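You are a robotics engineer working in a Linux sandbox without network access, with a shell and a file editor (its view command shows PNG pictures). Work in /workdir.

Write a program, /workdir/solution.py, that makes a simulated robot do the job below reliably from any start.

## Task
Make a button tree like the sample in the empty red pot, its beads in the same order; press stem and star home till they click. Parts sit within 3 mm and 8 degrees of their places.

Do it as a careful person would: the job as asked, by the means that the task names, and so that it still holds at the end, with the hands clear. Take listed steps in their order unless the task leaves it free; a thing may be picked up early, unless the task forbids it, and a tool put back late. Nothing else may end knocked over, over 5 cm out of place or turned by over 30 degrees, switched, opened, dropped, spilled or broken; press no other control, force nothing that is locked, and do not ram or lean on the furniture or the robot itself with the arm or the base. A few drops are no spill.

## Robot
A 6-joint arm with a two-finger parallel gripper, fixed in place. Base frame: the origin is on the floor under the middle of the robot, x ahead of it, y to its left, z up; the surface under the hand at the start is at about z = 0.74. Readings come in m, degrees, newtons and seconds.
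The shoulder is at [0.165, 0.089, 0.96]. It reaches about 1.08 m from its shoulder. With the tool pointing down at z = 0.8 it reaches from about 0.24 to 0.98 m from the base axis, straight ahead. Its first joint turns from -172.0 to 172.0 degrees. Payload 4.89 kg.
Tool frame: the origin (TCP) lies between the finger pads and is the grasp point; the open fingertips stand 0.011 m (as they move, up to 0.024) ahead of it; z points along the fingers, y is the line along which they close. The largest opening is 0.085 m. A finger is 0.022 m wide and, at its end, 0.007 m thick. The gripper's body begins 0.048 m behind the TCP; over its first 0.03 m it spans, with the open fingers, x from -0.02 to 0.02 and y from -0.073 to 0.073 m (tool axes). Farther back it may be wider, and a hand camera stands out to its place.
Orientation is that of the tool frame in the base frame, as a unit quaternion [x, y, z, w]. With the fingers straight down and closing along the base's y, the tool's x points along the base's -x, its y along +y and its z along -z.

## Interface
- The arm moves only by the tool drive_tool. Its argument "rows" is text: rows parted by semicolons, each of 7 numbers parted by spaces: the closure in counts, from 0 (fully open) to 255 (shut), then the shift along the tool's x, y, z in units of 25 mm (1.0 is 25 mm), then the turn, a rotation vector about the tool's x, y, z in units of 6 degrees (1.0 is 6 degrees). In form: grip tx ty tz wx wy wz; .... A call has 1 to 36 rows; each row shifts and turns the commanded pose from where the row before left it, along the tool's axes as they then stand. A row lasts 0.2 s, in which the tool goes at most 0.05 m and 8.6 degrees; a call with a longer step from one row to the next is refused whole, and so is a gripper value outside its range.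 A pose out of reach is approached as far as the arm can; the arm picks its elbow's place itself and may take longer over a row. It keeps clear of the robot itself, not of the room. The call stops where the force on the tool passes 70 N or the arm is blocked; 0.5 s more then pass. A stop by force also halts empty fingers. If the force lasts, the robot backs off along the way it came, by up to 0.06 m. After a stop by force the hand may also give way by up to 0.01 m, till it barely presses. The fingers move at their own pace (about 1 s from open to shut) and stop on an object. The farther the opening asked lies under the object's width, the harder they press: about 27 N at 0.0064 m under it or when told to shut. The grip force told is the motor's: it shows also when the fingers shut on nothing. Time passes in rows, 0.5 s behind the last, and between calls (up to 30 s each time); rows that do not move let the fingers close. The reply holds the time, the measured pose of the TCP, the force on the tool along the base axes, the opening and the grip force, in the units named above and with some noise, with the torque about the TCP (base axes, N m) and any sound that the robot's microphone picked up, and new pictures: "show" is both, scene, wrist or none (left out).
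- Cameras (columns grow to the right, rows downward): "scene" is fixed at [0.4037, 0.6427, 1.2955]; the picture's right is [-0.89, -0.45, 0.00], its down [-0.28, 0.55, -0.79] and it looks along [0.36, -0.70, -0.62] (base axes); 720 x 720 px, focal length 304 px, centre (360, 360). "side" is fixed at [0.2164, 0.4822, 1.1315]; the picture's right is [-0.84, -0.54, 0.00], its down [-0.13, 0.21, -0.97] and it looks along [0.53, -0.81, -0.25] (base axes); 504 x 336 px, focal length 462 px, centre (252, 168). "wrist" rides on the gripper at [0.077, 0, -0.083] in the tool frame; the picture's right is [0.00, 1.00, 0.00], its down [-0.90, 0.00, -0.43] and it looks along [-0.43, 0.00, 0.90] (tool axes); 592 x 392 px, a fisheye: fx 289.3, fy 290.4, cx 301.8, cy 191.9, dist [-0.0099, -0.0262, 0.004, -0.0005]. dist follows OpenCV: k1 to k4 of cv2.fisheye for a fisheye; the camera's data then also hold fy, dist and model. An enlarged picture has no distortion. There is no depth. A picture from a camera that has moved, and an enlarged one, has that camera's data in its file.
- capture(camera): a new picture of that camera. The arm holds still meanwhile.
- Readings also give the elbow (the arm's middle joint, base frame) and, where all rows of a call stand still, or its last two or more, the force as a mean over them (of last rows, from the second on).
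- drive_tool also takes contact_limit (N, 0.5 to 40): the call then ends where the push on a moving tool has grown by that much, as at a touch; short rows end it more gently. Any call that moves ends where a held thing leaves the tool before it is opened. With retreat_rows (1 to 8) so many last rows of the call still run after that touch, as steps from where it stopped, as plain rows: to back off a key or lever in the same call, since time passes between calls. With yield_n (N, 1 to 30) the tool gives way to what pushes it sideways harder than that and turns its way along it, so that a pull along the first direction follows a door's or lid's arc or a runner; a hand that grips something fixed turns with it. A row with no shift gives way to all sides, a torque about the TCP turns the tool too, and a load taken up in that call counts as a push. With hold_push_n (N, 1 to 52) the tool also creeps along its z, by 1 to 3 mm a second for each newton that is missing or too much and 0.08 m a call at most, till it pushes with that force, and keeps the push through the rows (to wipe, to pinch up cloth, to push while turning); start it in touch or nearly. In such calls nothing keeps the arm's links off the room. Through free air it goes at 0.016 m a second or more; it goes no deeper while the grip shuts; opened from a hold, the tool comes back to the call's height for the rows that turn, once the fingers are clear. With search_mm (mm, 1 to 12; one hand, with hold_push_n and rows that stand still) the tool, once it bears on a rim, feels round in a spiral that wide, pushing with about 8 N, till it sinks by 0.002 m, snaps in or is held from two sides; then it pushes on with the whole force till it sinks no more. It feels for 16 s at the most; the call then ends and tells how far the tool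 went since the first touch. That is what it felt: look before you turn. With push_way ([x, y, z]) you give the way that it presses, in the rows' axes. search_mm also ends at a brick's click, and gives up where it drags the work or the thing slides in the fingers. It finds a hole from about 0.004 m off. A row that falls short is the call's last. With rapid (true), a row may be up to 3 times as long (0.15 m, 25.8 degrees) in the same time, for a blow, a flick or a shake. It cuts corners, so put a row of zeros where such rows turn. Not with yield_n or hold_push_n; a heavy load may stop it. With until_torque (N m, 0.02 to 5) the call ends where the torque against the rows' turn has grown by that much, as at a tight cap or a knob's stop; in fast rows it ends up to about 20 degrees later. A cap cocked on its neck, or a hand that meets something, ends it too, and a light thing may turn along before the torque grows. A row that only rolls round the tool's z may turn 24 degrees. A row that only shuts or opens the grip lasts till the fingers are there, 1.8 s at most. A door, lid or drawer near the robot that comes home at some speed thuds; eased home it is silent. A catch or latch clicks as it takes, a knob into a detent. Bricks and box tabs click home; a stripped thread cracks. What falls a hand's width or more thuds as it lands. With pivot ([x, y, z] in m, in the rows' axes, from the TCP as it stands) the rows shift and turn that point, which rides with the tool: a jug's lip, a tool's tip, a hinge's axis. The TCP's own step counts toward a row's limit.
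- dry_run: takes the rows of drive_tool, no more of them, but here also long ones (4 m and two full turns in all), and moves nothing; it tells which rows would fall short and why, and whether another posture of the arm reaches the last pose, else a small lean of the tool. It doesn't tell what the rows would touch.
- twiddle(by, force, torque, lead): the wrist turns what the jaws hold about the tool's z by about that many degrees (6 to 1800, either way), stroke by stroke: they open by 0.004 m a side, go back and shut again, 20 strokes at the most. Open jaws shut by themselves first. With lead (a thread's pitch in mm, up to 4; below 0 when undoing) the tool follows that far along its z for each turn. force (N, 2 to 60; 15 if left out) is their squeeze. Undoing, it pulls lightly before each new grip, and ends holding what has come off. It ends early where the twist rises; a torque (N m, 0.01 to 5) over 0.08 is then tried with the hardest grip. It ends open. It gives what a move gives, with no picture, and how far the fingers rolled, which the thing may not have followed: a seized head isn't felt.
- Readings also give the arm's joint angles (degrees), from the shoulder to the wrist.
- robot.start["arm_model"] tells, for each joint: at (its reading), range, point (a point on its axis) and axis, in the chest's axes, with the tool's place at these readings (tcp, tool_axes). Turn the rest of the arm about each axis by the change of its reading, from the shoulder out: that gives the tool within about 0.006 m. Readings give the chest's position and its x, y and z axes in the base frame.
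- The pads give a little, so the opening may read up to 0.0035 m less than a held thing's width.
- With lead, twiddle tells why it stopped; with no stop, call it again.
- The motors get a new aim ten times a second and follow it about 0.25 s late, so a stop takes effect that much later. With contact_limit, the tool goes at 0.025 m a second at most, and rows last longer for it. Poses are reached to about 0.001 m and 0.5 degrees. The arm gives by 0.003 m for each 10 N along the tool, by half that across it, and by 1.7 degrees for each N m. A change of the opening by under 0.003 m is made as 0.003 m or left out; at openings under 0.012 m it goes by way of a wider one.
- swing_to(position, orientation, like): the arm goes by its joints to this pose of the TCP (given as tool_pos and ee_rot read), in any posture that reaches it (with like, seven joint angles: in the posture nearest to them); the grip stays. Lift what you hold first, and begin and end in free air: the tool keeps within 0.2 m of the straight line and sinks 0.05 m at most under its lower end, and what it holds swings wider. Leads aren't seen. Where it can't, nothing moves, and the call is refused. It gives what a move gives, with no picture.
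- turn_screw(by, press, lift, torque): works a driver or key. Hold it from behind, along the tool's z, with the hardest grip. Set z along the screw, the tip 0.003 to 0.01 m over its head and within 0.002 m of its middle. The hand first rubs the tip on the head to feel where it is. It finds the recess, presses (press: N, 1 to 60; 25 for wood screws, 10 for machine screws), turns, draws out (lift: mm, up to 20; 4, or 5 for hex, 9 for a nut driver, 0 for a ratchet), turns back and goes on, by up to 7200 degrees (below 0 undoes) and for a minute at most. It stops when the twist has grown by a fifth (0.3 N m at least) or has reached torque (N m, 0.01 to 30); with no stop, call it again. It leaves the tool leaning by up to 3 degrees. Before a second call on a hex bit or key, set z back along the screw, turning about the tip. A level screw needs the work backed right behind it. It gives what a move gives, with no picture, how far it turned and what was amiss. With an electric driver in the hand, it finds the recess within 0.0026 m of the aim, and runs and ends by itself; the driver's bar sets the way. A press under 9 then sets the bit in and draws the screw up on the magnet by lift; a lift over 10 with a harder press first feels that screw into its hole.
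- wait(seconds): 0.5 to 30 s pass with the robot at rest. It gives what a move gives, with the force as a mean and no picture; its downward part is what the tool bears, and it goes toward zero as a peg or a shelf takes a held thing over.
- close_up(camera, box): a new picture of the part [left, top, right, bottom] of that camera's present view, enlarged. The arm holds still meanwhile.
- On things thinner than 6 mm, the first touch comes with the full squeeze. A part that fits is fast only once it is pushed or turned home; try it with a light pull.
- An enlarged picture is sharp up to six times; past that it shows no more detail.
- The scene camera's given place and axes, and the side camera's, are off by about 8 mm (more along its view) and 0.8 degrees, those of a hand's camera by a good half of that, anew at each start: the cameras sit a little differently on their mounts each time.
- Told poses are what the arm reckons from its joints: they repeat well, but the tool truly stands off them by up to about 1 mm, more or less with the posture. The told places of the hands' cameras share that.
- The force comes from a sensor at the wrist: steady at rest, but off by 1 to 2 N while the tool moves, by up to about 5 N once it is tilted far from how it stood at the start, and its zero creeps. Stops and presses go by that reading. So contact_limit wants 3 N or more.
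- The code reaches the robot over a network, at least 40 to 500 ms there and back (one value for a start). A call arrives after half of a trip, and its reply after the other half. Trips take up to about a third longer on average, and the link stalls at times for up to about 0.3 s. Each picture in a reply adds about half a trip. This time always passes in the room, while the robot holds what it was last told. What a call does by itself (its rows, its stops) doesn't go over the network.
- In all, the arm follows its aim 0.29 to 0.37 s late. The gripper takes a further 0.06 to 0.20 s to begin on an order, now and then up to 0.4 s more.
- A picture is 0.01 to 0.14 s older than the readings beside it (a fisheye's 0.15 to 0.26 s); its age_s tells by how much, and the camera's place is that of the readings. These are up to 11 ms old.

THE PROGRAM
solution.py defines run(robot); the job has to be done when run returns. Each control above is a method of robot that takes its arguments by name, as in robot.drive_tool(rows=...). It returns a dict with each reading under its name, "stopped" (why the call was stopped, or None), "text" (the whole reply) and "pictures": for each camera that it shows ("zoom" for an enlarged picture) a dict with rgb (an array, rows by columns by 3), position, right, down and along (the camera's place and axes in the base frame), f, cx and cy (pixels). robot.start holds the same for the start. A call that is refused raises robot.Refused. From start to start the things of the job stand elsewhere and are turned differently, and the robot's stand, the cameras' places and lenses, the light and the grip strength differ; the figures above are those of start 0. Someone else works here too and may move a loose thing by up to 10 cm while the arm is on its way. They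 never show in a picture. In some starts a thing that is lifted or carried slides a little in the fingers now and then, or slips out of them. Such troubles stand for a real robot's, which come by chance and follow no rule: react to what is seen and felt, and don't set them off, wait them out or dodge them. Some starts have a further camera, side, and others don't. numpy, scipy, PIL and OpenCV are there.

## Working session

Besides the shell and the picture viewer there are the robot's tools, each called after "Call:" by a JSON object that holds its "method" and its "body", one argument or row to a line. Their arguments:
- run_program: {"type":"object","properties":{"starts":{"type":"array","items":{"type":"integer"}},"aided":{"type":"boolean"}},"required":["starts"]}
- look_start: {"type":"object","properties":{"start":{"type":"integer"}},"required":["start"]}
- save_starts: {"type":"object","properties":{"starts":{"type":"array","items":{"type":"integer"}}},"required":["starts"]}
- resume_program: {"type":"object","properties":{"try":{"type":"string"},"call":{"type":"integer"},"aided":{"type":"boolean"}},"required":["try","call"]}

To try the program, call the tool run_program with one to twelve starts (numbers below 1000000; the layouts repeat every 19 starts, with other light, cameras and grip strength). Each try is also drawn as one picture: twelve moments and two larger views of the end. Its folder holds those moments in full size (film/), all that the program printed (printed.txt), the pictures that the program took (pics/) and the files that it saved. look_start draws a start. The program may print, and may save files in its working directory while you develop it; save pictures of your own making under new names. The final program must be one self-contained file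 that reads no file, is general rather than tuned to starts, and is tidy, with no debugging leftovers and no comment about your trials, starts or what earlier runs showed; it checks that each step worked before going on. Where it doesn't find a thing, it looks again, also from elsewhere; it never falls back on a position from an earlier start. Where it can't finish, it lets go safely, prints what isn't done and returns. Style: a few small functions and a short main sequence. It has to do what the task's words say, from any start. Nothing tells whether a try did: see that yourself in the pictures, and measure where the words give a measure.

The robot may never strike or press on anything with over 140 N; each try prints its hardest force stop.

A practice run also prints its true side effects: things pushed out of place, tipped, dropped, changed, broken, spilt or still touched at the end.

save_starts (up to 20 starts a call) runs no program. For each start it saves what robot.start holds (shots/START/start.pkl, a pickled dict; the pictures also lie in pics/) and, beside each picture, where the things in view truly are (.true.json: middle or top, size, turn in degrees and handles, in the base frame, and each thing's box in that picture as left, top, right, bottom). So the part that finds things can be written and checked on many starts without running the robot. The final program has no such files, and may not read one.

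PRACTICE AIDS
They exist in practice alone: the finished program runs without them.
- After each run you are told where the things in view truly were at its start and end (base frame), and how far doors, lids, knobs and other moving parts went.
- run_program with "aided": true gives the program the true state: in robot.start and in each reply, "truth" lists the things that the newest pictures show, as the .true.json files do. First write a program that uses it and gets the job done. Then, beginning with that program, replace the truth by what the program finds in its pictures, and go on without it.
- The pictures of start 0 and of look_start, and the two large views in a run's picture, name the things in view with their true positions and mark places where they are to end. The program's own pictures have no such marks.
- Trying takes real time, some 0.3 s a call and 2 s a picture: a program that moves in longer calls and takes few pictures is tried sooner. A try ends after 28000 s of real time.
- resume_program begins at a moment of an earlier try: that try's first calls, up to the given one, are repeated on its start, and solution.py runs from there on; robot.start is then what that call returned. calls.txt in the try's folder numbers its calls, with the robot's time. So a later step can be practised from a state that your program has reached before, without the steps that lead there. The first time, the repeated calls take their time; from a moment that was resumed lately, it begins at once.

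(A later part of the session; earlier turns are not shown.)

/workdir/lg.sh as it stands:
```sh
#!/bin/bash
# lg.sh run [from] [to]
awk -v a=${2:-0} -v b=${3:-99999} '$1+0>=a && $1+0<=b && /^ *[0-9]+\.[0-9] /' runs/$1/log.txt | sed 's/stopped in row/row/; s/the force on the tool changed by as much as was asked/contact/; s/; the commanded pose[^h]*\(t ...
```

```bash
cd /workdir && ./lg.sh 030_start7 60 260 | cut -c1-200 | head -150
```

```text
 63.9 fit#7 POT m=0.79 at [ 0.7975 -0.1788 0.7701] moved [ 3.8 -0.6 7.1] ax [0. 0.] ERR [-3.5 0.2 7.1] tilt 0
 63.9 go [ 0.7903 -0.1874 0.8678 70. 10. ] call 28
 69.3 fit#8 POT m=0.85 at [ 0.7964 -0.186 0.7677] moved [ 2.8 -7.8 4.7] ax [0. 0.] ERR [-4.6 -7. 4.7] tilt 0
 69.3 go [ 0.7989 -0.1844 0.9541 130. -20. ] call 30
 74.2 fit#9 POT m=0.79 at [ 0.801 -0.1849 0.77 ] moved [ 7.3 -6.7 7. ] ax [0. 0.] ERR [-0. -5.9 7. ] tilt 0
 74.2 -> [-4.8336 -1.4513 5.6399 2.4657 -2.9285 1.8645] [ 0.8006 -0.1808 0.763 ]
 74.2 go [ 0.648 -0.3854 1.0117 -10. 15. ] call 32
 83.1 fit#10 STAR m=0.12 at [ 0.7167 -0.3969 0.7862] moved [0.6 0.5 0. ] ax [0. 0.] ERR [0.7 3.1 0.2] tilt 0
 83.1 fit#11 STAR m=0.65 at [ 0.7158 -0.4021 0.7862] moved [-0.3 -4.8 0. ] ax [0. 0.] ERR [-0.2 -2.1 0.2] tilt 0
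 83.1 fit#12 STAR m=0.65 at [ 0.7158 -0.4021 0.7862] moved [-0.3 -4.8 0. ] ax [0. 0.] ERR [-0.2 -2.1 0.2] tilt 0
 83.1 fit#13 STAR m=0.65 at [ 0.7157 -0.4021 0.7862] moved [-0.3 -4.8 0. ] ax [0. 0.] ERR [-0.3 -2.1 0.2] tilt 0
 83.1 fit#14 STAR m=0.17 at [ 0.7148 -0.406 0.7862] moved [-1.3 -8.6 0. ] ax [0. 0.] ERR [-1.2 -6. 0.2] tilt 0
 83.1 fit#15 STAR m=0.11 at [ 0.7105 -0.3872 0.7862] moved [-5.5 10.2 0. ] ax [0. 0.] ERR [-5.5 12.8 0.2] tilt 0
 83.1 go [ 0.6664 -0.3788 1.063 -10. 10. ] call 34
 87.7 fit#16 STEM m=0.15 at [ 0.6701 -0.3819 0.839 ] moved [ 1.1 -2.6 0. ] ax [0. 0.] ERR [-91.9 42.1 0. ] tilt 0
 87.7 go [ 0.743 -0.4086 1.0606 -40. 20. ] call 36
 91.5 fit#17 STEM m=0.55 at [ 0.7626 -0.4259 0.839 ] moved [ 0.2 -0.9 0. ] ax [0. 0.] ERR [ 0.6 -1.9 0. ] tilt 0
 91.5 go [ 0.648 -0.3854 1.0117 -10. 15. ] call 38
 96.0 fit#18 STAR m=0.11 at [ 0.7172 -0.3977 0.7862] moved [ 1.1 -0.4 0. ] ax [0. 0.] ERR [1.2 2.3 0.2] tilt 0
 96.0 fit#19 STAR m=0.64 at [ 0.7157 -0.4023 0.7862] moved [-0.4 -4.9 0. ] ax [0. 0.] ERR [-0.3 -2.3 0.2] tilt 0
 96.0 fit#20 STAR m=0.64 at [ 0.7157 -0.4023 0.7862] moved [-0.4 -5. 0. ] ax [0. 0.] ERR [-0.3 -2.3 0.2] tilt 0
 96.0 fit#21 STAR m=0.64 at [ 0.7157 -0.4023 0.7862] moved [-0.4 -4.9 0. ] ax [0. 0.] ERR [-0.3 -2.3 0.2] tilt 0
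 96.0 fit#22 STAR m=0.15 at [ 0.7157 -0.407 0.7862] moved [-0.4 -9.7 0. ] ax [0. 0.] ERR [-0.3 -7. 0.2] tilt 0
 96.0 fit#23 STAR m=0.13 at [ 0.7093 -0.3981 0.7862] moved [-6.7 -0.7 0. ] ax [0. 0.] ERR [-6.7 1.9 0.2] tilt 0
 96.0 identify [ 0.7975 -0.0575 0.74 ] call 40
 96.0 go [ 0.7686 -0.0575 0.9741 0. 5. ] call 40
 102.6 fit#24 REEL m=0.37 at [ 0.7927 -0.0582 0.753 ] moved [-4.8 -0.7 0. ] ax [0. 0.] ERR [-111.3 33.8 0. ] tilt 0
 102.6 fit#25 BEAD m=0.60 at [ 0.7964 -0.058 0.748 ] moved [-1.1 -0.5 0. ] ax [0. 0.] ERR [ 48.4 -41. 0. ] tilt 0
 102.6 fit#26 B43 m=0.32 at [ 0.7989 -0.0579 0.7445] moved [ 1.4 -0.4 0. ] ax [0. 0.] ERR [-0.1 -1.9 0.5] tilt 0
 102.6 fit#27 B36 m=0.43 at [ 0.7989 -0.0579 0.7445] moved [ 1.4 -0.4 0. ] ax [0. 0.] ERR [-0.1 -1.9 0.5] tilt 0
 102.6 fit#28 B29 m=0.74 at [ 0.7989 -0.0579 0.7445] moved [ 1.4 -0.4 0. ] ax [0. 0.] ERR [-0.1 -1.9 0.5] tilt 0
 102.6 -> button [0.13 0.6 0.26] [0. 0. 1.]
 102.6 identify [ 0.73 -0.1 0.74] call 42
 102.6 go [ 0.7011 -0.1 0.9741 0. 5. ] call 42
 107.7 fit#29 REEL m=0.18 at [ 0.7284 -0.1003 0.753 ] moved [-1.6 -0.3 0. ] ax [0. 0.] ERR [-175.6 -8.3 0. ] tilt 0
 107.7 fit#30 BEAD m=0.58 at [ 0.7322 -0.1002 0.748 ] moved [ 2.2 -0.2 0. ] ax [0. 0.] ERR [ 0.2 -2.2 0. ] tilt 0
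 107.7 fit#31 B43 m=0.18 at [ 0.7349 -0.1002 0.7445] moved [ 4.9 -0.2 0. ] ax [0. 0.] ERR [-64.1 -44.2 0.5] tilt 0
 107.7 fit#32 B36 m=0.21 at [ 0.735 -0.1003 0.7445] moved [ 5. -0.3 0. ] ax [0. 0.] ERR [-64. -44.3 0.5] tilt 0
 107.7 fit#33 B29 m=0.27 at [ 0.7348 -0.1 0.7445] moved [ 4.8 -0. 0. ] ax [0. 0.] ERR [-64.2 -44. 0.5] tilt 0
 107.7 -> bead [0.11 0.22 0.67] [0. 0. 1.]
 107.7 identify [ 0.88 -0.185 0.74 ] call 44
 107.7 go [ 0.8511 -0.185 0.9741 0. 5. ] call 44
 113.1 fit#34 REEL m=0.18 at [ 0.8781 -0.1839 0.753 ] moved [-1.9 1.1 0. ] ax [0. 0.] ERR [-25.9 -91.9 0. ] tilt 0
 113.1 fit#35 BEAD m=0.72 at [ 0.8811 -0.1829 0.748 ] moved [1.1 2.1 0. ] ax [0. 0.] ERR [ 0.1 -1.9 0. ] tilt 0
 113.1 fit#36 B43 m=0.18 at [ 0.8838 -0.1829 0.7445] moved [3.8 2.1 0. ] ax [0. 0.] ERR [-55.2 62.1 0.5] tilt 0
 113.1 fit#37 B36 m=0.24 at [ 0.8838 -0.1828 0.7445] moved [3.8 2.2 0. ] ax [0. 0.] ERR [-55.2 62.2 0.5] tilt 0
 113.1 fit#38 B29 m=0.28 at [ 0.8838 -0.1828 0.7445] moved [3.8 2.2 0. ] ax [0. 0.] ERR [-55.2 62.2 0.5] tilt 0
 113.1 -> bead [0.5 0.2 0.31] [0. 0. 1.]
 113.1 identify [ 0.905 -0.095 0.74 ] call 46
 113.1 go [ 0.8761 -0.095 0.9741 0. 5. ] call 46
 117.8 fit#39 REEL m=0.68 at [ 0.9041 -0.0943 0.753 ] moved [-0.9 0.7 0. ] ax [0. 0.] ERR [ 0.1 -2.3 0. ] tilt 0
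 117.8 fit#40 BEAD m=0.28 at [ 0.908 -0.0941 0.748 ] moved [3. 0.9 0. ] ax [0. 0.] ERR [ 35. -53.1 0. ] tilt 0
 117.8 fit#41 B50 m=0.17 at [ 0.9089 -0.1033 0.7445] moved [ 3.9 -8.3 0. ] ax [0. 0.] ERR [109.9 -47.3 0.5] tilt 0
 117.8 fit#42 B43 m=0.19 at [ 0.9103 -0.0914 0.7445] moved [5.3 3.6 0. ] ax [0. 0.] ERR [111.3 -35.4 0.5] tilt 0
 117.8 fit#43 B36 m=0.27 at [ 0.9084 -0.0941 0.7445] moved [3.4 0.9 0. ] ax [0. 0.] ERR [109.4 -38.1 0.5] tilt 0
 117.8 fit#44 B29 m=0.24 at [ 0.9033 -0.0948 0.7445] moved [-1.7 0.2 0. ] ax [0. 0.] ERR [104.3 -38.8 0.5] tilt 0
 117.8 -> reel [0.42 0.33 0.26] [0. 0. 1.]
 117.8 identify [ 0.8725 -0.0425 0.74 ] call 48
 117.8 go [ 0.8436 -0.0425 0.9741 0. 5. ] call 48
 122.6 fit#45 REEL m=0.21 at [ 0.8697 -0.0434 0.753 ] moved [-2.8 -0.9 0. ] ax [0. 0.] ERR [-34.3 48.6 0. ] tilt 0
 122.6 fit#46 BEAD m=0.66 at [ 0.8734 -0.0434 0.748 ] moved [ 0.9 -0.9 0. ] ax [0. 0.] ERR [ 0.4 -2.4 0. ] tilt 0
 122.6 fit#47 B43 m=0.17 at [ 0.8762 -0.0433 0.7445] moved [ 3.7 -0.8 0. ] ax [0. 0.] ERR [77.2 12.7 0.5] tilt 0
 122.6 fit#48 B36 m=0.22 at [ 0.8761 -0.0433 0.7445] moved [ 3.6 -0.8 0. ] ax [0. 0.] ERR [77.1 12.7 0.5] tilt 0
 122.6 fit#49 B29 m=0.31 at [ 0.8761 -0.0435 0.7445] moved [ 3.6 -1. 0. ] ax [0. 0.] ERR [77.1 12.5 0.5] tilt 0
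 122.6 -> bead [0.71 0.26 0.02] [0. 0. 1.]
 122.6 identify [ 0.7475 -0.02 0.74 ] call 50
 122.6 go [ 0.7186 -0.02 0.9741 0. 5. ] call 50
 127.6 fit#50 REEL m=0.20 at [ 0.7449 -0.0182 0.753 ] moved [-2.6 1.8 0. ] ax [0. 0.] ERR [-159.1 73.8 0. ] tilt 0
 127.6 fit#51 BEAD m=0.55 at [ 0.748 -0.0187 0.748 ] moved [0.5 1.3 0. ] ax [0. 0.] ERR [ 0. -1.7 0. ] tilt 0
 127.6 fit#52 B43 m=0.16 at [ 0.7507 -0.0187 0.7445] moved [3.2 1.3 0. ] ax [0. 0.] ERR [-48.3 37.3 0.5] tilt 0
 127.6 fit#53 B36 m=0.23 at [ 0.7508 -0.0188 0.7445] moved [3.3 1.2 0. ] ax [0. 0.] ERR [-48.2 37.2 0.5] tilt 0
 127.6 fit#54 B29 m=0.28 at [ 0.7507 -0.0189 0.7445] moved [3.2 1.1 0. ] ax [0. 0.] ERR [-48.3 37.1 0.5] tilt 0
 127.6 -> bead [0.75 0.11 0.14] [0. 0. 1.]
 127.6 identify [ 0.9375 -0.2475 0.74 ] call 52
 127.6 go [ 0.9086 -0.2475 0.9741 0. 5. ] call 52
 133.6 fit#55 REEL m=0.46 at [ 0.9341 -0.2483 0.753 ] moved [-3.4 -0.8 0. ] ax [0. 0.] ERR [ 30.1 -156.3 0. ] tilt 0
 133.6 fit#56 BEAD m=0.50 at [ 0.9363 -0.247 0.748 ] moved [-1.2 0.5 0. ] ax [0. 0.] ERR [ 55.3 -66. 0. ] tilt 0
 133.6 fit#57 B50 m=0.27 at [ 0.9389 -0.2469 0.7445] moved [1.4 0.6 0. ] ax [0. 0.] ERR [-0.1 -1.9 0.5] tilt 0
 133.6 fit#58 B43 m=0.43 at [ 0.9389 -0.2469 0.7445] moved [1.4 0.6 0. ] ax [0. 0.] ERR [-0.1 -1.9 0.5] tilt 0
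 133.6 fit#59 B36 m=0.77 at [ 0.9388 -0.2469 0.7445] moved [1.3 0.6 0. ] ax [0. 0.] ERR [-0.2 -1.9 0.5] tilt 0
 133.6 fit#60 B29 m=0.41 at [ 0.9388 -0.2468 0.7445] moved [1.3 0.7 0. ] ax [0. 0.] ERR [-0.2 -1.8 0.5] tilt 0
 133.6 -> button [0.21 0.58 0.21] [0. 0. 1.]
 133.6 identify [ 0.6575 -0.225 0.74 ] call 54
 133.6 go [ 0.6286 -0.225 0.9741 0. 5. ] call 54
 140.0 fit#61 B58 m=0.35 at [ 0.658 -0.2233 0.7445] moved [0.5 1.7 0. ] ax [0. 0.] ERR [ 0. -1.3 -0.5] tilt 0
 140.0 fit#62 B50 m=0.76 at [ 0.6581 -0.2234 0.7445] moved [0.6 1.6 0. ] ax [0. 0.] ERR [ 0.1 -1.4 -0.5] tilt 0
 140.0 fit#63 B43 m=0.42 at [ 0.658 -0.2234 0.7445] moved [0.5 1.6 0. ] ax [0. 0.] ERR [ 0. -1.4 -0.5] tilt 0
 140.0 fit#64 B36 m=0.25 at [ 0.6581 -0.2234 0.7445] moved [0.6 1.6 0. ] ax [0. 0.] ERR [ 0.1 -1.4 -0.5] tilt 0
 140.0 -> button [0.17 0.61 0.22] [0. 0. 1.]
 140.0 identify [ 0.815 -0.315 0.74 ] call 56
 140.0 go [ 0.7861 -0.315 0.9741 0. 5. ] call 56
 145.4 fit#65 B58 m=0.71 at [ 0.8155 -0.3145 0.7445] moved [0.5 0.5 0. ] ax [0. 0.] ERR [-0.5 -1.5 -0.5] tilt 0
 145.4 fit#66 B50 m=0.44 at [ 0.8155 -0.3144 0.7445] moved [0.5 0.6 0. ] ax [0. 0.] ERR [-0.5 -1.4 -0.5] tilt 0
 145.4 fit#67 B43 m=0.20 at [ 0.8156 -0.3145 0.7445] moved [0.6 0.5 0. ] ax [0. 0.] ERR [-0.4 -1.5 -0.5] tilt 0
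 145.4 -> button [0.12 0.58 0.3 ] [0. 0. 1.]
 145.4 identify [ 0.575 -0.1225 0.74 ] call 58
 145.4 go [ 0.5461 -0.1225 0.9741 0. 5. ] call 58
 151.1 fit#68 REEL m=0.22 at [ 0.5749 -0.1225 0.753 ] moved [-0.1 0. 0. ] ax [0. 0.] ERR [-329.1 -30.5 0. ] tilt 0
 151.1 fit#69 BEAD m=0.59 at [ 0.5761 -0.1213 0.748 ] moved [1.1 1.2 0. ] ax [0. 0.] ERR [ 0.1 -1.3 0. ] tilt 0
 151.1 fit#70 B36 m=0.18 at [ 0.5789 -0.1214 0.7445] moved [3.9 1.1 0. ] ax [0. 0.] ERR [-79.1 100.6 -0.5] tilt 0
 151.1 fit#71 B29 m=0.23 at [ 0.5766 -0.1228 0.7445] moved [ 1.6 -0.3 0. ] ax [0. 0.] ERR [-81.4 99.2 -0.5] tilt 0
 151.1 -> bead [0.34 0.32 0.34] [0. 0. 1.]
 151.1 identify [ 0.5425 -0.3075 0.74 ] call 60
 151.1 go [ 0.5136 -0.3075 0.9741 0. 5. ] call 60
 156.3 fit#72 REEL m=0.31 at [ 0.5379 -0.3104 0.753 ] moved [-4.6 -2.9 0. ] ax [0. 0.] ERR [-366.1 -218.4 0. ] tilt 0
 156.3 fit#73 B58 m=0.25 at [ 0.5445 -0.3079 0.7445] moved [ 2. -0.4 0. ] ax [0. 0.] ERR [ 0.5 -1.9 -0.5] tilt 0
 156.3 fit#74 B50 m=0.37 at [ 0.5447 -0.3086 0.7445] moved [ 2.2 -1.1 0. ] ax [0. 0.] ERR [ 0.7 -2.6 -0.5] tilt 0
 156.3 fit#75 B43 m=0.74 at [ 0.5446 -0.3079 0.7445] moved [ 2.1 -0.4 0. ] ax [0. 0.] ERR [ 0.6 -1.9 -0.5] tilt 0
 156.3 fit#76 B36 m=0.41 at [ 0.5445 -0.308 0.7445] moved [ 2. -0.5 0. ] ax [0. 0.] ERR [ 0.5 -2. -0.5] tilt 0
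 156.3 fit#77 B29 m=0.26 at [ 0.5445 -0.3078 0.7445] moved [ 2. -0.3 0. ] ax [0. 0.] ERR [ 0.5 -1.8 -0.5] tilt 0
 156.3 -> button [0.12 0.58 0.3 ] [0. 0. 1.]
 156.3 read_tree ('pot', ([ 1.0002, -0.1616, 0.763 ])) -9.752553597283597 call 62
 156.3 go [ 0.833 -0.1321 0.9721 -10. 55. ] call 62
 163.2 fit#78 B58 m=0.60 at [ 1.0057 -0.1645 0.8176] moved [ 5.5 -2.9 1.1] ax [0. 0.] ERR [66.7 80.5 73.6] tilt 0
 163.2 fit#79 B50 m=0.56 at [ 1.0043 -0.1643 0.8431] moved [ 4.1 -2.7 1.6] ax [0. 0.] ERR [65.3 80.7 99.1] tilt 0
 163.2 fit#80 B43 m=0.53 at [ 1.0041 -0.1642 0.8677] moved [ 3.9 -2.6 1.2] ax [0. 0.] ERR [ 65.1 80.8 123.7] tilt 0
 163.2 fit#81 B36 m=0.43 at [ 1.0034 -0.1639 0.8926] moved [ 3.2 -2.3 1.1] ax [0. 0.] ERR [ 64.4 81.1 148.6] tilt 0
 163.2 fit#82 B29 m=0.40 at [ 1.0009 -0.1626 0.9177] moved [ 0.7 -1. 1.2] ax [0. 0.] ERR [ 61.9 82.4 173.7] tilt 0
 163.2 -> [[0.78, 0.1, 0.12], [0.32, 0.33, 0.35], [0.1, 0.23, 0.67], [0.69, 0.28, 0.03], [0.47, 0.2, 0.34]]
 163.2 add ('stem', ([ 0.7626, -0.4259, 0.839 ])) call 64
 166.7 go [ 0.7604 -0.4196 0.9785 -70. 15. ] call 65
 171.1 fit#83 STEM m=0.58 at [ 0.7627 -0.4261 0.839 ] moved [ 0. -0.2 0. ] ax [0. 0.] ERR [ 0.7 -2.1 0. ] tilt 0
 181.4 put_on ('stem', ([ 0.7627, -0.4261, 0.839 ])) call 71
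 181.4 start_on 0.0 call 71
 181.4 look_at_top 0.326 0.0 call 71
 181.4 go [ 0.753 -0.1808 1.0131 0. 10. ] call 71
 185.7 fit#84 POT m=0.68 at [ 0.8006 -0.1808 0.763 ] moved [0.1 0. 0. ] ax [0. 0.] ERR [-0.4 -1.8 0. ] tilt 0
 185.7 go [ 0.7941 -0.1812 0.9879 0. 15.1499] call 73
 189.1 fit#85 STEM m=0.69 at [ 0.8005 -0.1817 0.9043] moved [-0.9 -0.7 -0.1] ax [0.1 0.2] ERR [ 0.5 -1.7 0.3] tilt 0
 189.1 INJECT drop at row 3 of 5 stem
 193.4 lower [ 0.8006 -0.1808 0.789 ] 0.003 call 77
 195.4 -> foot off [0.9 0.2 0.5] F [-0.2 0.3 0.5]
 195.4 lower [ 0.8006 -0.1808 0.774 ] 0.001 call 78
 197.6 stop: row 7: contact heard None F [0.2 0.5 0. ] pose [ 0.7955 -0.1794 0.963 0.2119 15.2875] gap 0.0076
 197.6 -> foot off [ 0.5 0.1 12. ] F [0.2 0.5 0. ]
 199.7 lower [ 0.8031 -0.1808 0.789 ] 0.003 call 80
 201.4 stop: row 4: contact heard None F [-0.2 0.1 -0.1] pose [ 0.797 -0.1798 0.9686 0.2272 15.1741] gap 0.0076
 201.4 -> foot off [-0.9 0.1 2.6] F [-0.2 0.1 -0.1]
 201.4 lower [ 0.8031 -0.1808 0.774 ] 0.001 call 81
 204.1 stop: row 10: contact heard None F [-0.1 0.3 0.2] pose [ 0.7977 -0.1792 0.9632 0.0983 15.2877] gap 0.0076
 204.1 -> foot off [ 0.2 0.3 12.2] F [-0.1 0.3 0.2]
 206.1 lower [ 0.7981 -0.1808 0.789 ] 0.003 call 83
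 207.9 stop: row 4: contact heard None F [-0.7 0.5 0.3] pose [ 0.7944 -0.1798 0.9684 0.2272 15.1741] gap 0.0076
 207.9 -> foot off [1.5 0.1 2.4] F [-0.7 0.5 0.3]
 207.9 lower [ 0.7981 -0.1808 0.774 ] 0.001 call 84
 210.8 stop: row 11: contact heard None F [-0.1 0.4 -0.1] pose [ 0.794 -0.1795 0.963 0.2119 15.2875] gap 0.0076
 210.8 -> foot off [ 1.5 0. 12. ] F [-0.1 0.4 -0.1]
 212.9 lower [ 0.8006 -0.1783 0.789 ] 0.003 call 86
 214.9 -> foot off [ 0.1 -0.8 0.5] F [-0.3 -0.4 1.4]
 214.9 lower [ 0.8006 -0.1783 0.774 ] 0.001 call 87
```

```bash
cd /workdir && ./lg.sh 030_start7 214 520 | grep -v " go \[" | cut -c1-150 | grep -v "lower \[" | head -120
```

```text
 214.9 -> foot off [ 0.1 -0.8 0.5] F [-0.3 -0.4 1.4]
 217.3 stop: row 8: contact heard None F [-0.2 0.9 0.1] pose [ 0.7948 -0.1775 0.9628 0.2272 15.2877] gap 0.0076
 217.3 -> foot off [-0.2 -0.1 11.8] F [-0.2 0.9 0.1]
 221.0 stop: row 4: contact heard None F [-0.2 0.9 0. ] pose [ 0.7941 -0.1812 0.9689 0.2121 15.1739] gap 0.0076
 221.0 -> foot off [-1.3 0.8 2.9] F [-0.2 0.9 0. ]
 223.7 stop: row 10: contact heard None F [-0.2 0.3 0.3] pose [ 0.7951 -0.1808 0.963 0.2119 15.2875] gap 0.0076
 223.7 -> foot off [ 0.1 1.2 12. ] F [-0.2 0.3 0.3]
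 227.4 stop: row 5: contact heard None F [-0.3 0.8 0. ] pose [ 0.7993 -0.1799 0.9684 0.2272 15.2877] gap 0.0076
 227.4 -> foot off [-0.7 -0. 2.4] F [-0.3 0.8 0. ]
 230.2 stop: row 10: contact heard None F [-0.1 0.5 0.2] pose [ 0.7988 -0.1801 0.9635 0.2272 15.2877] gap 0.0076
 230.2 -> foot off [-1.2 -0.2 12.5] F [-0.1 0.5 0.2]
 234.5 -> foot off [-0. 0.2 0.4] F [-0.5 0.8 0.9]
 236.7 stop: row 7: contact heard None F [-0.2 0.8 0. ] pose [ 0.7901 -0.1794 0.963 0.2119 15.2875] gap 0.0076
 236.7 -> foot off [ 0.1 0.1 12. ] F [-0.2 0.8 0. ]
 238.7 !!! start_on Failed: the stem does not go on
 238.7 !!! put_on Failed: the stem does not go on
 238.7 put_on ('stem', ([ 0.7627, -0.4261, 0.839 ])) call 98
 238.7 start_on 0.0 call 98
 238.7 look_at_top 0.326 0.0 call 98
 241.4 fit#86 POT m=0.68 at [ 0.8005 -0.1808 0.763 ] moved [-0.1 -0. 0. ] ax [0. 0.] ERR [-0.5 -1.8 0. ] tilt 0
 244.8 fit#87 STEM m=0.67 at [ 0.8028 -0.1804 0.9037] moved [3.1 0. 0.3] ax [-1.7 0. ] ERR [ 0.8 -1.4 16.7] tilt 1
 249.3 -> foot off [ 0.4 -0.6 0.8] F [0.3 0.3 0.7]
 251.4 stop: row 7: contact heard None F [0.4 0.6 0.7] pose [ 0.7941 -0.18 0.9629 -0.2411 13.5538] gap 0.0076
 251.4 -> foot off [-0.1 -0.4 11.9] F [0.4 0.6 0.7]
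 255.5 -> foot off [ 0.1 0.7 -0.1] F [-0.6 0.4 -0.3]
 257.5 stop: row 6: contact heard None F [0.1 0.5 0.4] pose [ 0.7969 -0.1789 0.9629 -0.2411 13.5538] gap 0.0076
 257.5 -> foot off [ 0.2 0.7 11.9] F [0.1 0.5 0.4]
 261.3 stop: row 5: contact heard None F [-0.3 0.2 -1.5] pose [ 0.7927 -0.1802 0.9681 -0.2546 13.5541] gap 0.0076
 261.3 -> foot off [ 1. -0.9 2.1] F [-0.3 0.2 -1.5]
 264.1 stop: row 10: contact heard None F [ 0.3 0.5 -0.1] pose [ 0.7921 -0.1792 0.963 -0.2411 13.5538] gap 0.0076
 264.1 -> foot off [ 0.4 0.4 12. ] F [ 0.3 0.5 -0.1]
 268.2 -> foot off [ 0.2 -0.3 -0.7] F [-0.1 0.2 0.3]
 270.4 stop: row 7: contact heard None F [ 0. 0.1 -0.1] pose [ 0.7945 -0.177 0.9628 -0.2411 13.5538] gap 0.0076
 270.4 -> foot off [ 0.3 0.1 11.8] F [ 0. 0.1 -0.1]
 274.2 stop: row 4: contact heard None F [-0.2 0.7 -1.5] pose [ 0.7946 -0.181 0.9691 -0.2546 13.5541] gap 0.0076
 274.2 -> foot off [0.4 0.8 3.1] F [-0.2 0.7 -1.5]
 277.1 stop: row 11: contact heard None F [ 0. 0.3 -0.3] pose [ 0.7942 -0.1811 0.9627 -0.2411 13.5538] gap 0.0076
 277.1 -> foot off [-0. 1. 11.7] F [ 0. 0.3 -0.3]
 280.8 stop: row 4: contact heard None F [ 0.4 0.7 -1. ] pose [ 0.7979 -0.1806 0.9686 -0.2411 13.5538] gap 0.0076
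 280.8 -> foot off [-1.3 -1. 2.6] F [ 0.4 0.7 -1. ]
 283.3 stop: row 8: contact heard None F [ 0. 0.4 -0.5] pose [ 0.7985 -0.1802 0.9636 -0.2276 13.5535] gap 0.0076
 283.3 -> foot off [-0.7 -0.2 12.6] F [ 0. 0.4 -0.5]
 287.6 -> foot off [ 0.3 -1.1 0.8] F [0. 0.6 1. ]
 289.7 stop: row 7: contact heard None F [0.1 0.9 0.6] pose [ 0.7892 -0.1806 0.9641 -0.2411 13.5538] gap 0.0076
 289.7 -> foot off [-0. -1. 13.1] F [0.1 0.9 0.6]
 291.7 !!! start_on Failed: the stem does not go on
 291.7 !!! put_on Failed: the stem does not go on
 291.7 put_on ('stem', ([ 0.7627, -0.4261, 0.839 ])) call 124
 291.7 start_on 0.0 call 124
 291.7 look_at_top 0.326 0.0 call 124
 294.4 fit#88 POT m=0.71 at [ 0.8005 -0.1806 0.763 ] moved [0. 0.2 0. ] ax [0. 0.] ERR [-0.5 -1.6 0. ] tilt 0
 297.8 fit#89 STEM m=0.67 at [ 0.802 -0.1803 0.9038] moved [2.1 0.4 0. ] ax [-1.4 -0.1] ERR [-0. -2.3 16.8] tilt 1
 302.7 -> foot off [0.2 0.3 0.4] F [-0.3 0.6 11.9]
 304.3 stop: row 4: contact heard None F [-0.2 0.4 0. ] pose [ 0.7935 -0.1805 0.9661 -0.3542 12.2882] gap 0.0076
 304.3 -> foot off [ 0.7 -0.1 15. ] F [-0.2 0.4 0. ]
 308.2 -> foot off [-0.7 -0.7 0.2] F [0. 1. 1.5]
 309.8 stop: row 4: contact heard None F [0.2 1. 0.2] pose [ 0.7968 -0.1814 0.9664 -0.3302 11.7058] gap 0.0076
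 309.8 -> foot off [-0.3 -0.3 15.2] F [0.2 1. 0.2]
 313.8 -> foot off [-0.1 -0.5 0.5] F [0.1 0.3 1.5]
 315.5 stop: row 5: contact heard None F [0.1 0.7 1. ] pose [ 0.7918 -0.1815 0.9667 -0.3302 11.7058] gap 0.0076
 315.5 -> foot off [-0.3 -0.4 15.5] F [0.1 0.7 1. ]
 319.4 -> foot off [-0.2 0.4 0.6] F [-0.5 0.5 0.1]
 321.1 stop: row 5: contact heard None F [0.2 0.8 0.5] pose [ 0.7944 -0.1782 0.9666 -0.3302 11.7058] gap 0.0076
 321.1 -> foot off [-0.2 0.4 15.4] F [0.2 0.8 0.5]
 325.0 -> foot off [0.1 0.4 0.3] F [0.1 0.5 0.4]
 326.6 stop: row 4: contact heard None F [-0.3 1. 0.2] pose [ 0.7946 -0.1833 0.9665 -0.3302 11.7058] gap 0.0076
 326.6 -> foot off [-0. 0.3 15.3] F [-0.3 1. 0.2]
 330.6 -> foot off [ 0.3 -0.5 0.2] F [-0.9 0.3 1.2]
 332.3 stop: row 5: contact heard None F [-0.5 0.9 0.3] pose [ 0.7997 -0.1816 0.9664 -0.3302 11.7058] gap 0.0076
 332.3 -> foot off [ 0.1 -0.5 15.2] F [-0.5 0.9 0.3]
 336.6 -> foot off [ 0.3 -0.4 0.1] F [0.3 0.4 1. ]
 338.2 stop: row 4: contact heard None F [0.1 0.5 0.9] pose [ 0.7897 -0.1813 0.9663 -0.3302 11.7058] gap 0.0076
 338.2 -> foot off [ 0.1 -0.2 15.1] F [0.1 0.5 0.9]
 340.1 !!! start_on Failed: the stem does not go on
 340.1 !!! put_on Failed: the stem does not go on
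 340.1 put_on ('stem', ([ 0.7627, -0.4261, 0.839 ])) call 150
 340.1 start_on 0.0 call 150
 340.1 look_at_top 0.326 0.0 call 150
 342.8 fit#90 POT m=0.71 at [ 0.8007 -0.1808 0.763 ] moved [ 0.1 -0.1 0. ] ax [0. 0.] ERR [-0.3 -1.8 0. ] tilt 0
 346.1 fit#91 STEM m=0.67 at [ 0.7998 -0.1815 0.9039] moved [-0.2 -0.4 0.1] ax [1. 0.3] ERR [ 0.8 -1.5 2.9] tilt 0
 350.6 -> foot off [-0.2 -0.1 -0.4] F [0.1 1.3 0. ]
 354.1 stop: row 13: contact heard None F [-0.3 0.9 -1.2] pose [ 0.7934 -0.1799 0.9549 -0.3542 12.4022] gap 0.0076
 354.1 -> foot off [-0.1 -0.3 3.9] F [-0.3 0.9 -1.2]
 354.1 press_home call 157
 356.1 stop: row 6: contact heard None F [-0.4 1. -0.7] pose [ 0.7932 -0.1799 0.9503 -0.3542 12.4022] gap 0.0076
 356.1 -> foot off [-0.2 0. 6.3] F [-0.4 1. -0.7]
 360.1 stop: row 16: contact heard snap F [-0.1 0.7 1.4] pose [ 0.7939 -0.1797 0.9422 -0.2532 12.7442] gap 0.0076
 360.1 -> foot off [ 1.6 -0.2 19.2] F [-0.1 0.7 1.4]
 364.2 sits_on ('stem', ([ 0.7627, -0.4261, 0.839 ])) -0.2531573455235861 call 161
 367.2 fit#92 STEM m=0.55 at [ 0.7998 -0.1804 0.8557] moved [-0.9 0.4 0.7] ax [0. 0.] ERR [-0.2 -1.4 0.7] tilt 0
 367.2 add ('reel', ([ 0.9041, -0.0943, 0.753 ])) call 163
 373.7 fit#93 REEL m=0.79 at [ 0.904 -0.0938 0.753 ] moved [-0.1 0.5 0. ] ax [0. 0.] ERR [ 0. -1.8 0. ] tilt 0
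 383.4 put_on ('reel', ([ 0.904 , -0.0938, 0.753 ])) call 170
 383.4 start_on 0.0 call 170
 383.4 look_at_top 0.166 0.0 call 170
 387.1 fit#94 STEM m=0.50 at [ 0.8006 -0.1807 0.855 ] moved [-0.1 0.1 0. ] ax [-0.2 0.3] ERR [ 0.6 -1.7 0. ] tilt 0
 390.3 fit#95 REEL m=0.65 at [ 0.8006 -0.1804 0.9867] moved [-0.1 -0.4 -0.2] ax [-0.1 -0. ] ERR [-0.4 -1.4 -0.3] tilt 0
 394.9 -> foot off [ 0.4 -0.2 -0.2] F [ 0. 0. -0.1]
 399.4 -> foot off [-1.2 0.5 0.2] F [ 0.4 -0.2 0.2]
 405.6 -> foot off [ 0.2 0.1 -0.8] F [0. 1.1 0.1]
 410.3 sits_on ('reel', ([ 0.904 , -0.0938, 0.753 ])) -0.11453167566327158 call 180
 414.2 fit#96 REEL m=0.70 at [ 0.8009 -0.1814 0.799 ] moved [ 0.3 -0.6 -0. ] ax [0. 0.] ERR [-0.1 -2.4 -0. ] tilt 0
 414.2 add ('button', ([ 0.8155, -0.3145, 0.7445])) call 182
 421.7 fit#97 B58 m=0.74 at [ 0.8157 -0.3144 0.7445] moved [0.2 0. 0. ] ax [0. 0.] ERR [-0.3 -1.4 -0.5] tilt 0
 431.2 put_on ('button', ([ 0.8157, -0.3144, 0.7445])) call 189
 431.2 start_on 0.0 call 189
 431.2 look_at_top 0.14900000000000002 0.0 call 189
 435.3 fit#98 STEM m=0.51 at [ 0.8005 -0.1803 0.855 ] moved [-0.2 0.5 0. ] ax [-0.2 0.4] ERR [ 0.5 -1.3 0. ] tilt 0
 435.3 INJECT drop at row 7 of 9 button
 439.0 stop: None heard thud F [-0.1 0.5 0.2] pose [ 0.8 -0.1793 0.9931 -0.116 0.4587] gap 0.0696
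 440.6 !!! go Failed: the button slipped out
 440.6 !!! start_on Failed: the button slipped out
 440.6 !!! put_on Failed: the button slipped out
 440.6 sits_on ('button', ([ 0.8157, -0.3144, 0.7445])) -0.11596580358653764 call 193
 444.4 fit#99 B58 m=0.66 at [ 0.801 -0.1806 0.8163] moved [ 0.3 0.2 -0.2] ax [0. 0.] ERR [ 1. -1.6 0.3] tilt 0
 444.4 add ('bead', ([ 0.748 , -0.0187, 0.748 ])) call 195
 450.9 fit#100 BEAD m=0.66 at [ 0.748 -0.0187 0.748 ] moved [0. 0. 0.] ax [0. 0.] ERR [ 0. -1.7 0. ] tilt 0
 460.5 put_on ('bead', ([ 0.748 , -0.0187, 0.748 ])) call 202
 460.5 start_on 0.0 call 202
 460.5 look_at_top 0.15600000000000003 0.0 call 202
```

```bash
cd /workdir && grep -n "add (\|add(" runs/030_start7/log.txt | tail -2; T=$(grep "add ('star" runs/030_start7/log.txt | awk '{print $1}'); ./lg.sh 030_start7 $T 99999 | grep -v " go \[" | cut -c1-150 | grep -v "lower \[" | awk '!/fit#/ || $4>"m=0.29"' | head -70
```

```text
707:1059.9 add ('bead', array([ 0.8811, -0.1829,  0.748 ])) call 453
727:1102.8 add ('star', array([ 0.7157, -0.4023,  0.7862])) call 472
1102.8 fit#221 BEAD m=0.54 at [ 0.8006 -0.1805 0.9291] moved [-0.1 0.3 0.1] ax [0. 0.] ERR [-0.4 -1.5 1.1] tilt 0
1102.8 add ('star', ([ 0.7157, -0.4023, 0.7862])) call 472
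1109.6 fit#222 STAR m=0.58 at [ 0.7151 -0.4023 0.7862] moved [-0.6 0. 0. ] ax [0. 0.] ERR [-0.9 -2.3 0.2] tilt 0
1119.0 put_on ('star', ([ 0.7151, -0.4023, 0.7862])) call 479
1119.0 start_on 0.0 call 479
1119.0 look_at_top 0.1804 0.0 call 479
1123.2 fit#223 STEM m=0.47 at [ 0.8007 -0.1809 0.855 ] moved [ 0. -0.1 0. ] ax [0.3 0.1] ERR [-0.3 -1.9 0. ] tilt 0
1123.2 INJECT drop at row 2 of 10 star
1125.8 stop: None heard thud F [-1.1 0.7 0.8] pose [ 0.8046 -0.1806 1.0167 -0.2176 -10.5546] gap 0.0215
1127.2 !!! go Failed: the star slipped out
1127.2 !!! start_on Failed: the star slipped out
1127.2 !!! put_on Failed: the star slipped out
1127.2 sits_on ('star', ([ 0.7151, -0.4023, 0.7862])) -0.21761954589134255 call 483
1130.9 -> NOT ON
1130.9 sits_on ('star', ([ 0.7151, -0.4023, 0.7862])) 49.888121189255095 call 485
1135.8 -> NOT ON
1135.8 look_at_top 0.2 0.0 call 487
1140.2 fit#226 STEM m=0.49 at [ 0.8003 -0.1805 0.855 ] moved [-0.4 0.3 0. ] ax [0. 0.2] ERR [ 0.3 -1.5 0. ] tilt 0
1140.2 find_again ('star', ([ 0.7151, -0.4023, 0.7862])) call 489
1140.2 survey 0.0 call 489
1164.6 -> [ 0.3405 -0.497 ] [1.139 0.604] [ 0.815 -0.1234 0.74 ]
1183.8 identify [ 0.9725 -0.26 0.74 ] call 507
1192.7 fit#264 STAR m=0.44 at [ 0.9713 -0.2603 0.7461] moved [-1.2 -0.3 0. ] ax [ 12.7 -55.7] ERR [-0.7 -2.3 0.1] tilt 94
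1192.7 fit#265 STAR m=0.44 at [ 0.9713 -0.2603 0.7461] moved [-1.2 -0.3 0. ] ax [ 12.7 -55.7] ERR [-0.7 -2.3 0.1] tilt 94
1192.7 fit#266 STAR m=0.38 at [ 0.9707 -0.261 0.7461] moved [-1.8 -1. 0. ] ax [56.8 -6.1] ERR [-1.3 -3. 0.1] tilt 94
1192.7 fit#267 STAR m=0.38 at [ 0.9707 -0.261 0.7461] moved [-1.8 -1. 0. ] ax [56.8 -6.1] ERR [-1.3 -3. 0.1] tilt 94
1192.7 fit#269 STAR m=0.33 at [ 0.9706 -0.2618 0.7461] moved [-1.9 -1.8 0. ] ax [23.4 52.2] ERR [-1.4 -3.8 0.1] tilt 94
1192.7 fit#270 STAR m=0.32 at [ 0.9706 -0.2618 0.7461] moved [-1.9 -1.8 0. ] ax [23.2 52.2] ERR [-1.4 -3.8 0.1] tilt 94
1192.7 fit#271 STAR m=0.38 at [ 0.9718 -0.2612 0.7461] moved [-0.7 -1.2 0. ] ax [-42.4 38.4] ERR [-0.2 -3.2 0.1] tilt 94
1192.7 fit#272 STAR m=0.38 at [ 0.9717 -0.2612 0.7461] moved [-0.8 -1.2 0. ] ax [-42.5 38.2] ERR [-0.3 -3.2 0.1] tilt 94
1192.7 fit#273 STAR m=0.64 at [ 0.9718 -0.2605 0.7461] moved [-0.7 -0.5 0. ] ax [-49. -29.4] ERR [-0.2 -2.5 0.1] tilt 94
1192.7 fit#274 STAR m=0.64 at [ 0.9718 -0.2605 0.7461] moved [-0.7 -0.5 0. ] ax [-49. -29.4] ERR [-0.2 -2.5 0.1] tilt 94
1192.7 fit#275 STAR m=0.64 at [ 0.9718 -0.2605 0.7461] moved [-0.7 -0.5 0. ] ax [-49. -29.4] ERR [-0.2 -2.5 0.1] tilt 94
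1192.7 -> star [0.5 0.38 0.12] [-0.86 -0.51 -0.07]
1215.0 fit#300 STAR m=0.53 at [ 0.9724 -0.2603 0.7461] moved [0.6 0.2 0. ] ax [-48.9 -29.6] ERR [ 0.4 -2.3 0.1] tilt 94
1224.8 put_on ('star', ([ 0.9724, -0.2603, 0.7461])) call 516
1224.8 start_on 60.0 call 516
1224.8 look_at_top 0.1804 60.0 call 516
1228.8 fit#301 STEM m=0.46 at [ 0.8004 -0.1807 0.855 ] moved [-0.3 0.1 0. ] ax [-0.2 0.1] ERR [ 0.4 -1.7 0. ] tilt 0
1233.6 fit#302 STAR m=0.51 at [ 0.8003 -0.1808 0.9931] moved [ 0. -0.4 -0.8] ax [-0.2 -0.2] ERR [-0.7 -2.8 -0.9] tilt 1
1238.4 -> foot off [0. 0. 0.1] F [-1. 2. 0.9]
1241.7 -> foot off [0. 0. 0.2] F [-1. 1.7 0.9]
1241.7 press_home call 523
1243.3 -> foot off [-0.6 0.3 0.4] F [-0.9 1.7 1.1]
1248.7 stop: row 25: the held thing left the tool heard snap F [-0.9 1.9 0.4] pose [ 0.8106 -0.1628 0.9557 59.7101 -55.0052] gap 0.0248
1248.7 !!! lower Failed: the star slipped out
1248.7 !!! press_home Failed: the star slipped out
1248.7 !!! put_on Failed: the star slipped out
1248.7 sits_on ('star', ([ 0.9724, -0.2603, 0.7461])) 59.71013055113141 call 525
1254.3 stop: None heard pop F [0.1 0.6 0.4] pose [ 0.7715 -0.2125 1.0673 59.9369 24.88 ] gap 0.0248
1254.3 -> NOT ON
1254.3 sits_on ('star', ([ 0.9724, -0.2603, 0.7461])) 109.93691179268208 call 527
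1259.0 -> NOT ON
1259.0 look_at_top 0.2 0.0 call 529
1264.9 survey 0.0 call 531
1289.0 -> [ 0.3405 -0.497 ] [1.139 0.604] [ 0.815 -0.1234 0.74 ]
1294.5 fit#306 POT m=0.63 at [ 0.8009 -0.1807 0.7633] moved [0.9 0.5 0.3] ax [0. 0.] ERR [-0.1 -1.7 0.3] tilt 0
1294.5 !!! look_at_top Failed: the pot is not where it was
1294.5 sits_on ('star', ([ 0.9724, -0.2603, 0.7461])) 29.846426494937752 call 545
1298.5 -> NOT ON
1298.5 sits_on ('star', ([ 0.9724, -0.2603, 0.7461])) 79.88988566022432 call 547
1303.3 -> NOT ON
1303.3 look_at_top 0.2 0.0 call 549
1308.5 survey 0.0 call 551
1332.8 -> [ 0.3405 -0.497 ] [1.139 0.604] [ 0.815 -0.1234 0.74 ]
1338.3 fit#310 POT m=0.63 at [ 0.8011 -0.1807 0.7628] moved [ 1.1 0.5 -0.2] ax [0. 0.] ERR [ 0.1 -1.7 -0.2] tilt 0
1338.3 !!! look_at_top Failed: the pot is not where it was
1338.3 sits_on ('star', ([ 0.9724, -0.2603, 0.7461])) 29.894310646857793 call 565
1342.4 -> NOT ON
1342.4 sits_on ('star', ([ 0.9724, -0.2603, 0.7461])) 79.95213588046161 call 567
```

```bash
cd /workdir && ./lg.sh 030_start9 985 99999 | cut -c1-260 | tail -12; grep "NOTE" runs/030_start9/log.txt | cut -c1-600; echo; ./lg.sh 030_start11 880 99999 | grep -v " go \[" | cut -c1-150 | grep -v "lower \[" | awk '!/fit#/ || $4>"m=0.39"' | head -30
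```

```text
1002.5 go [ 0.4575 -0.137 1.0887 0. 25. ] call 425
1007.2 fit#263 STAR m=0.61 at [ 0.481 -0.1377 0.9582] moved [-0.1 -0.7 0.2] ax [0.3 0.2] ERR [-2. -1.7 0.2] tilt 0
1007.2 check_tree call 427
1007.2 read_tree ('pot', ([ 0.4811, -0.1371, 0.763 ])) -18.0292008790003 call 427
1007.2 go [ 0.3247 -0.1095 0.9864 -10. 50. ] call 427
1010.6 NOTE out of reach, approached as far as the arm can: row 7 (row 7: the arm can't take that pose from this posture; short by 0.017 m and 3.0 degrees)
1010.6 !!! go Failed: the arm was held up (None)
1010.6 !!! read_tree Failed: the arm was held up (None)
1010.6 !!! check_tree Failed: the arm was held up (None)
1010.6 withdraw call 428
1010.6 go [ 0.5 0. 1.18 0. 15. ] call 428
1014.4 END cpu 108 calls 429
1010.6   NOTE out of reach, approached as far as the arm can: row 7 (row 7: the arm can't take that pose from this posture; short by 0.017 m and 3.0 degrees)

 882.5 fit#218 BEAD m=0.54 at [ 0.6408 -0.0383 0.9037] moved [-0.5 -0.3 -0.3] ax [0. 0.] ERR [-0.2 0.7 0.7] tilt 0
 882.5 add ('button', ([ 0.8351, -0.1777, 0.7445])) call 379
 889.3 fit#219 B29 m=0.83 at [ 0.8351 -0.1781 0.7445] moved [ 0. -0.4 0. ] ax [0. 0.] ERR [1.1 0.9 0.5] tilt 0
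 898.4 put_on ('button', ([ 0.8351, -0.1781, 0.7445])) call 386
 898.4 start_on 0.0 call 386
 898.4 look_at_top 0.14900000000000002 0.0 call 386
 898.4 INJECT drop at row 11 of 16 button
 902.6 stop: None heard thud F [-0.2 -0.2 -0.1] pose [ 0.6688 -0.0368 1.0151 -0.2381 9.6417] gap 0.0407
 904.0 !!! go Failed: the button slipped out
 904.0 !!! look_at_top Failed: the button slipped out
 904.0 !!! start_on Failed: the button slipped out
 904.0 !!! put_on Failed: the button slipped out
 904.0 sits_on ('button', ([ 0.8351, -0.1781, 0.7445])) -0.23811286628691475 call 388
 907.2 -> NOT ON
 907.2 sits_on ('button', ([ 0.8351, -0.1781, 0.7445])) 50.19868209211274 call 390
 911.9 -> NOT ON
 911.9 look_at_top 0.2 0.0 call 392
 916.1 fit#222 STEM m=0.58 at [ 0.6415 -0.0381 0.855 ] moved [ 0.2 -0.1 0. ] ax [-0.1 -0. ] ERR [0.5 0.9 0. ] tilt 0
 916.1 find_again ('button', ([ 0.8351, -0.1781, 0.7445])) call 394
 916.1 survey 0.0 call 394
 938.3 -> [ 0.2405 -0.397 ] [1.0415 0.604 ] [ 0.7238 -0.0938 0.74 ]
 938.3 identify [ 0.965 -0.045 0.74 ] call 406
 944.3 identify [ 0.955 -0.025 0.74 ] call 408
 951.8 identify [0.9675 0.0025 0.74 ] call 410
 958.5 fit#259 B29 m=0.44 at [0.9652 0.0019 0.7445] moved [-2.3 -0.6 0. ] ax [0. 0.] ERR [ 0.2 0.9 -0.5] tilt 180
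 958.5 fit#272 B29 m=0.73 at [0.9652 0.0019 0.7445] moved [-2.3 -0.6 0. ] ax [0. 0.] ERR [ 0.2 0.9 -0.5] tilt 180
 958.5 -> button [0.2 0.54 0.27] [ 0. 0. -1.]
 966.3 makeshift_grasp ('button', ([0.9652, 0.0019, 0.7445])) call 414
 966.3 !!! makeshift_grasp Failed: the arm has no room to take the button
 966.3 !!! pick Failed: the arm has no room to take the button
```

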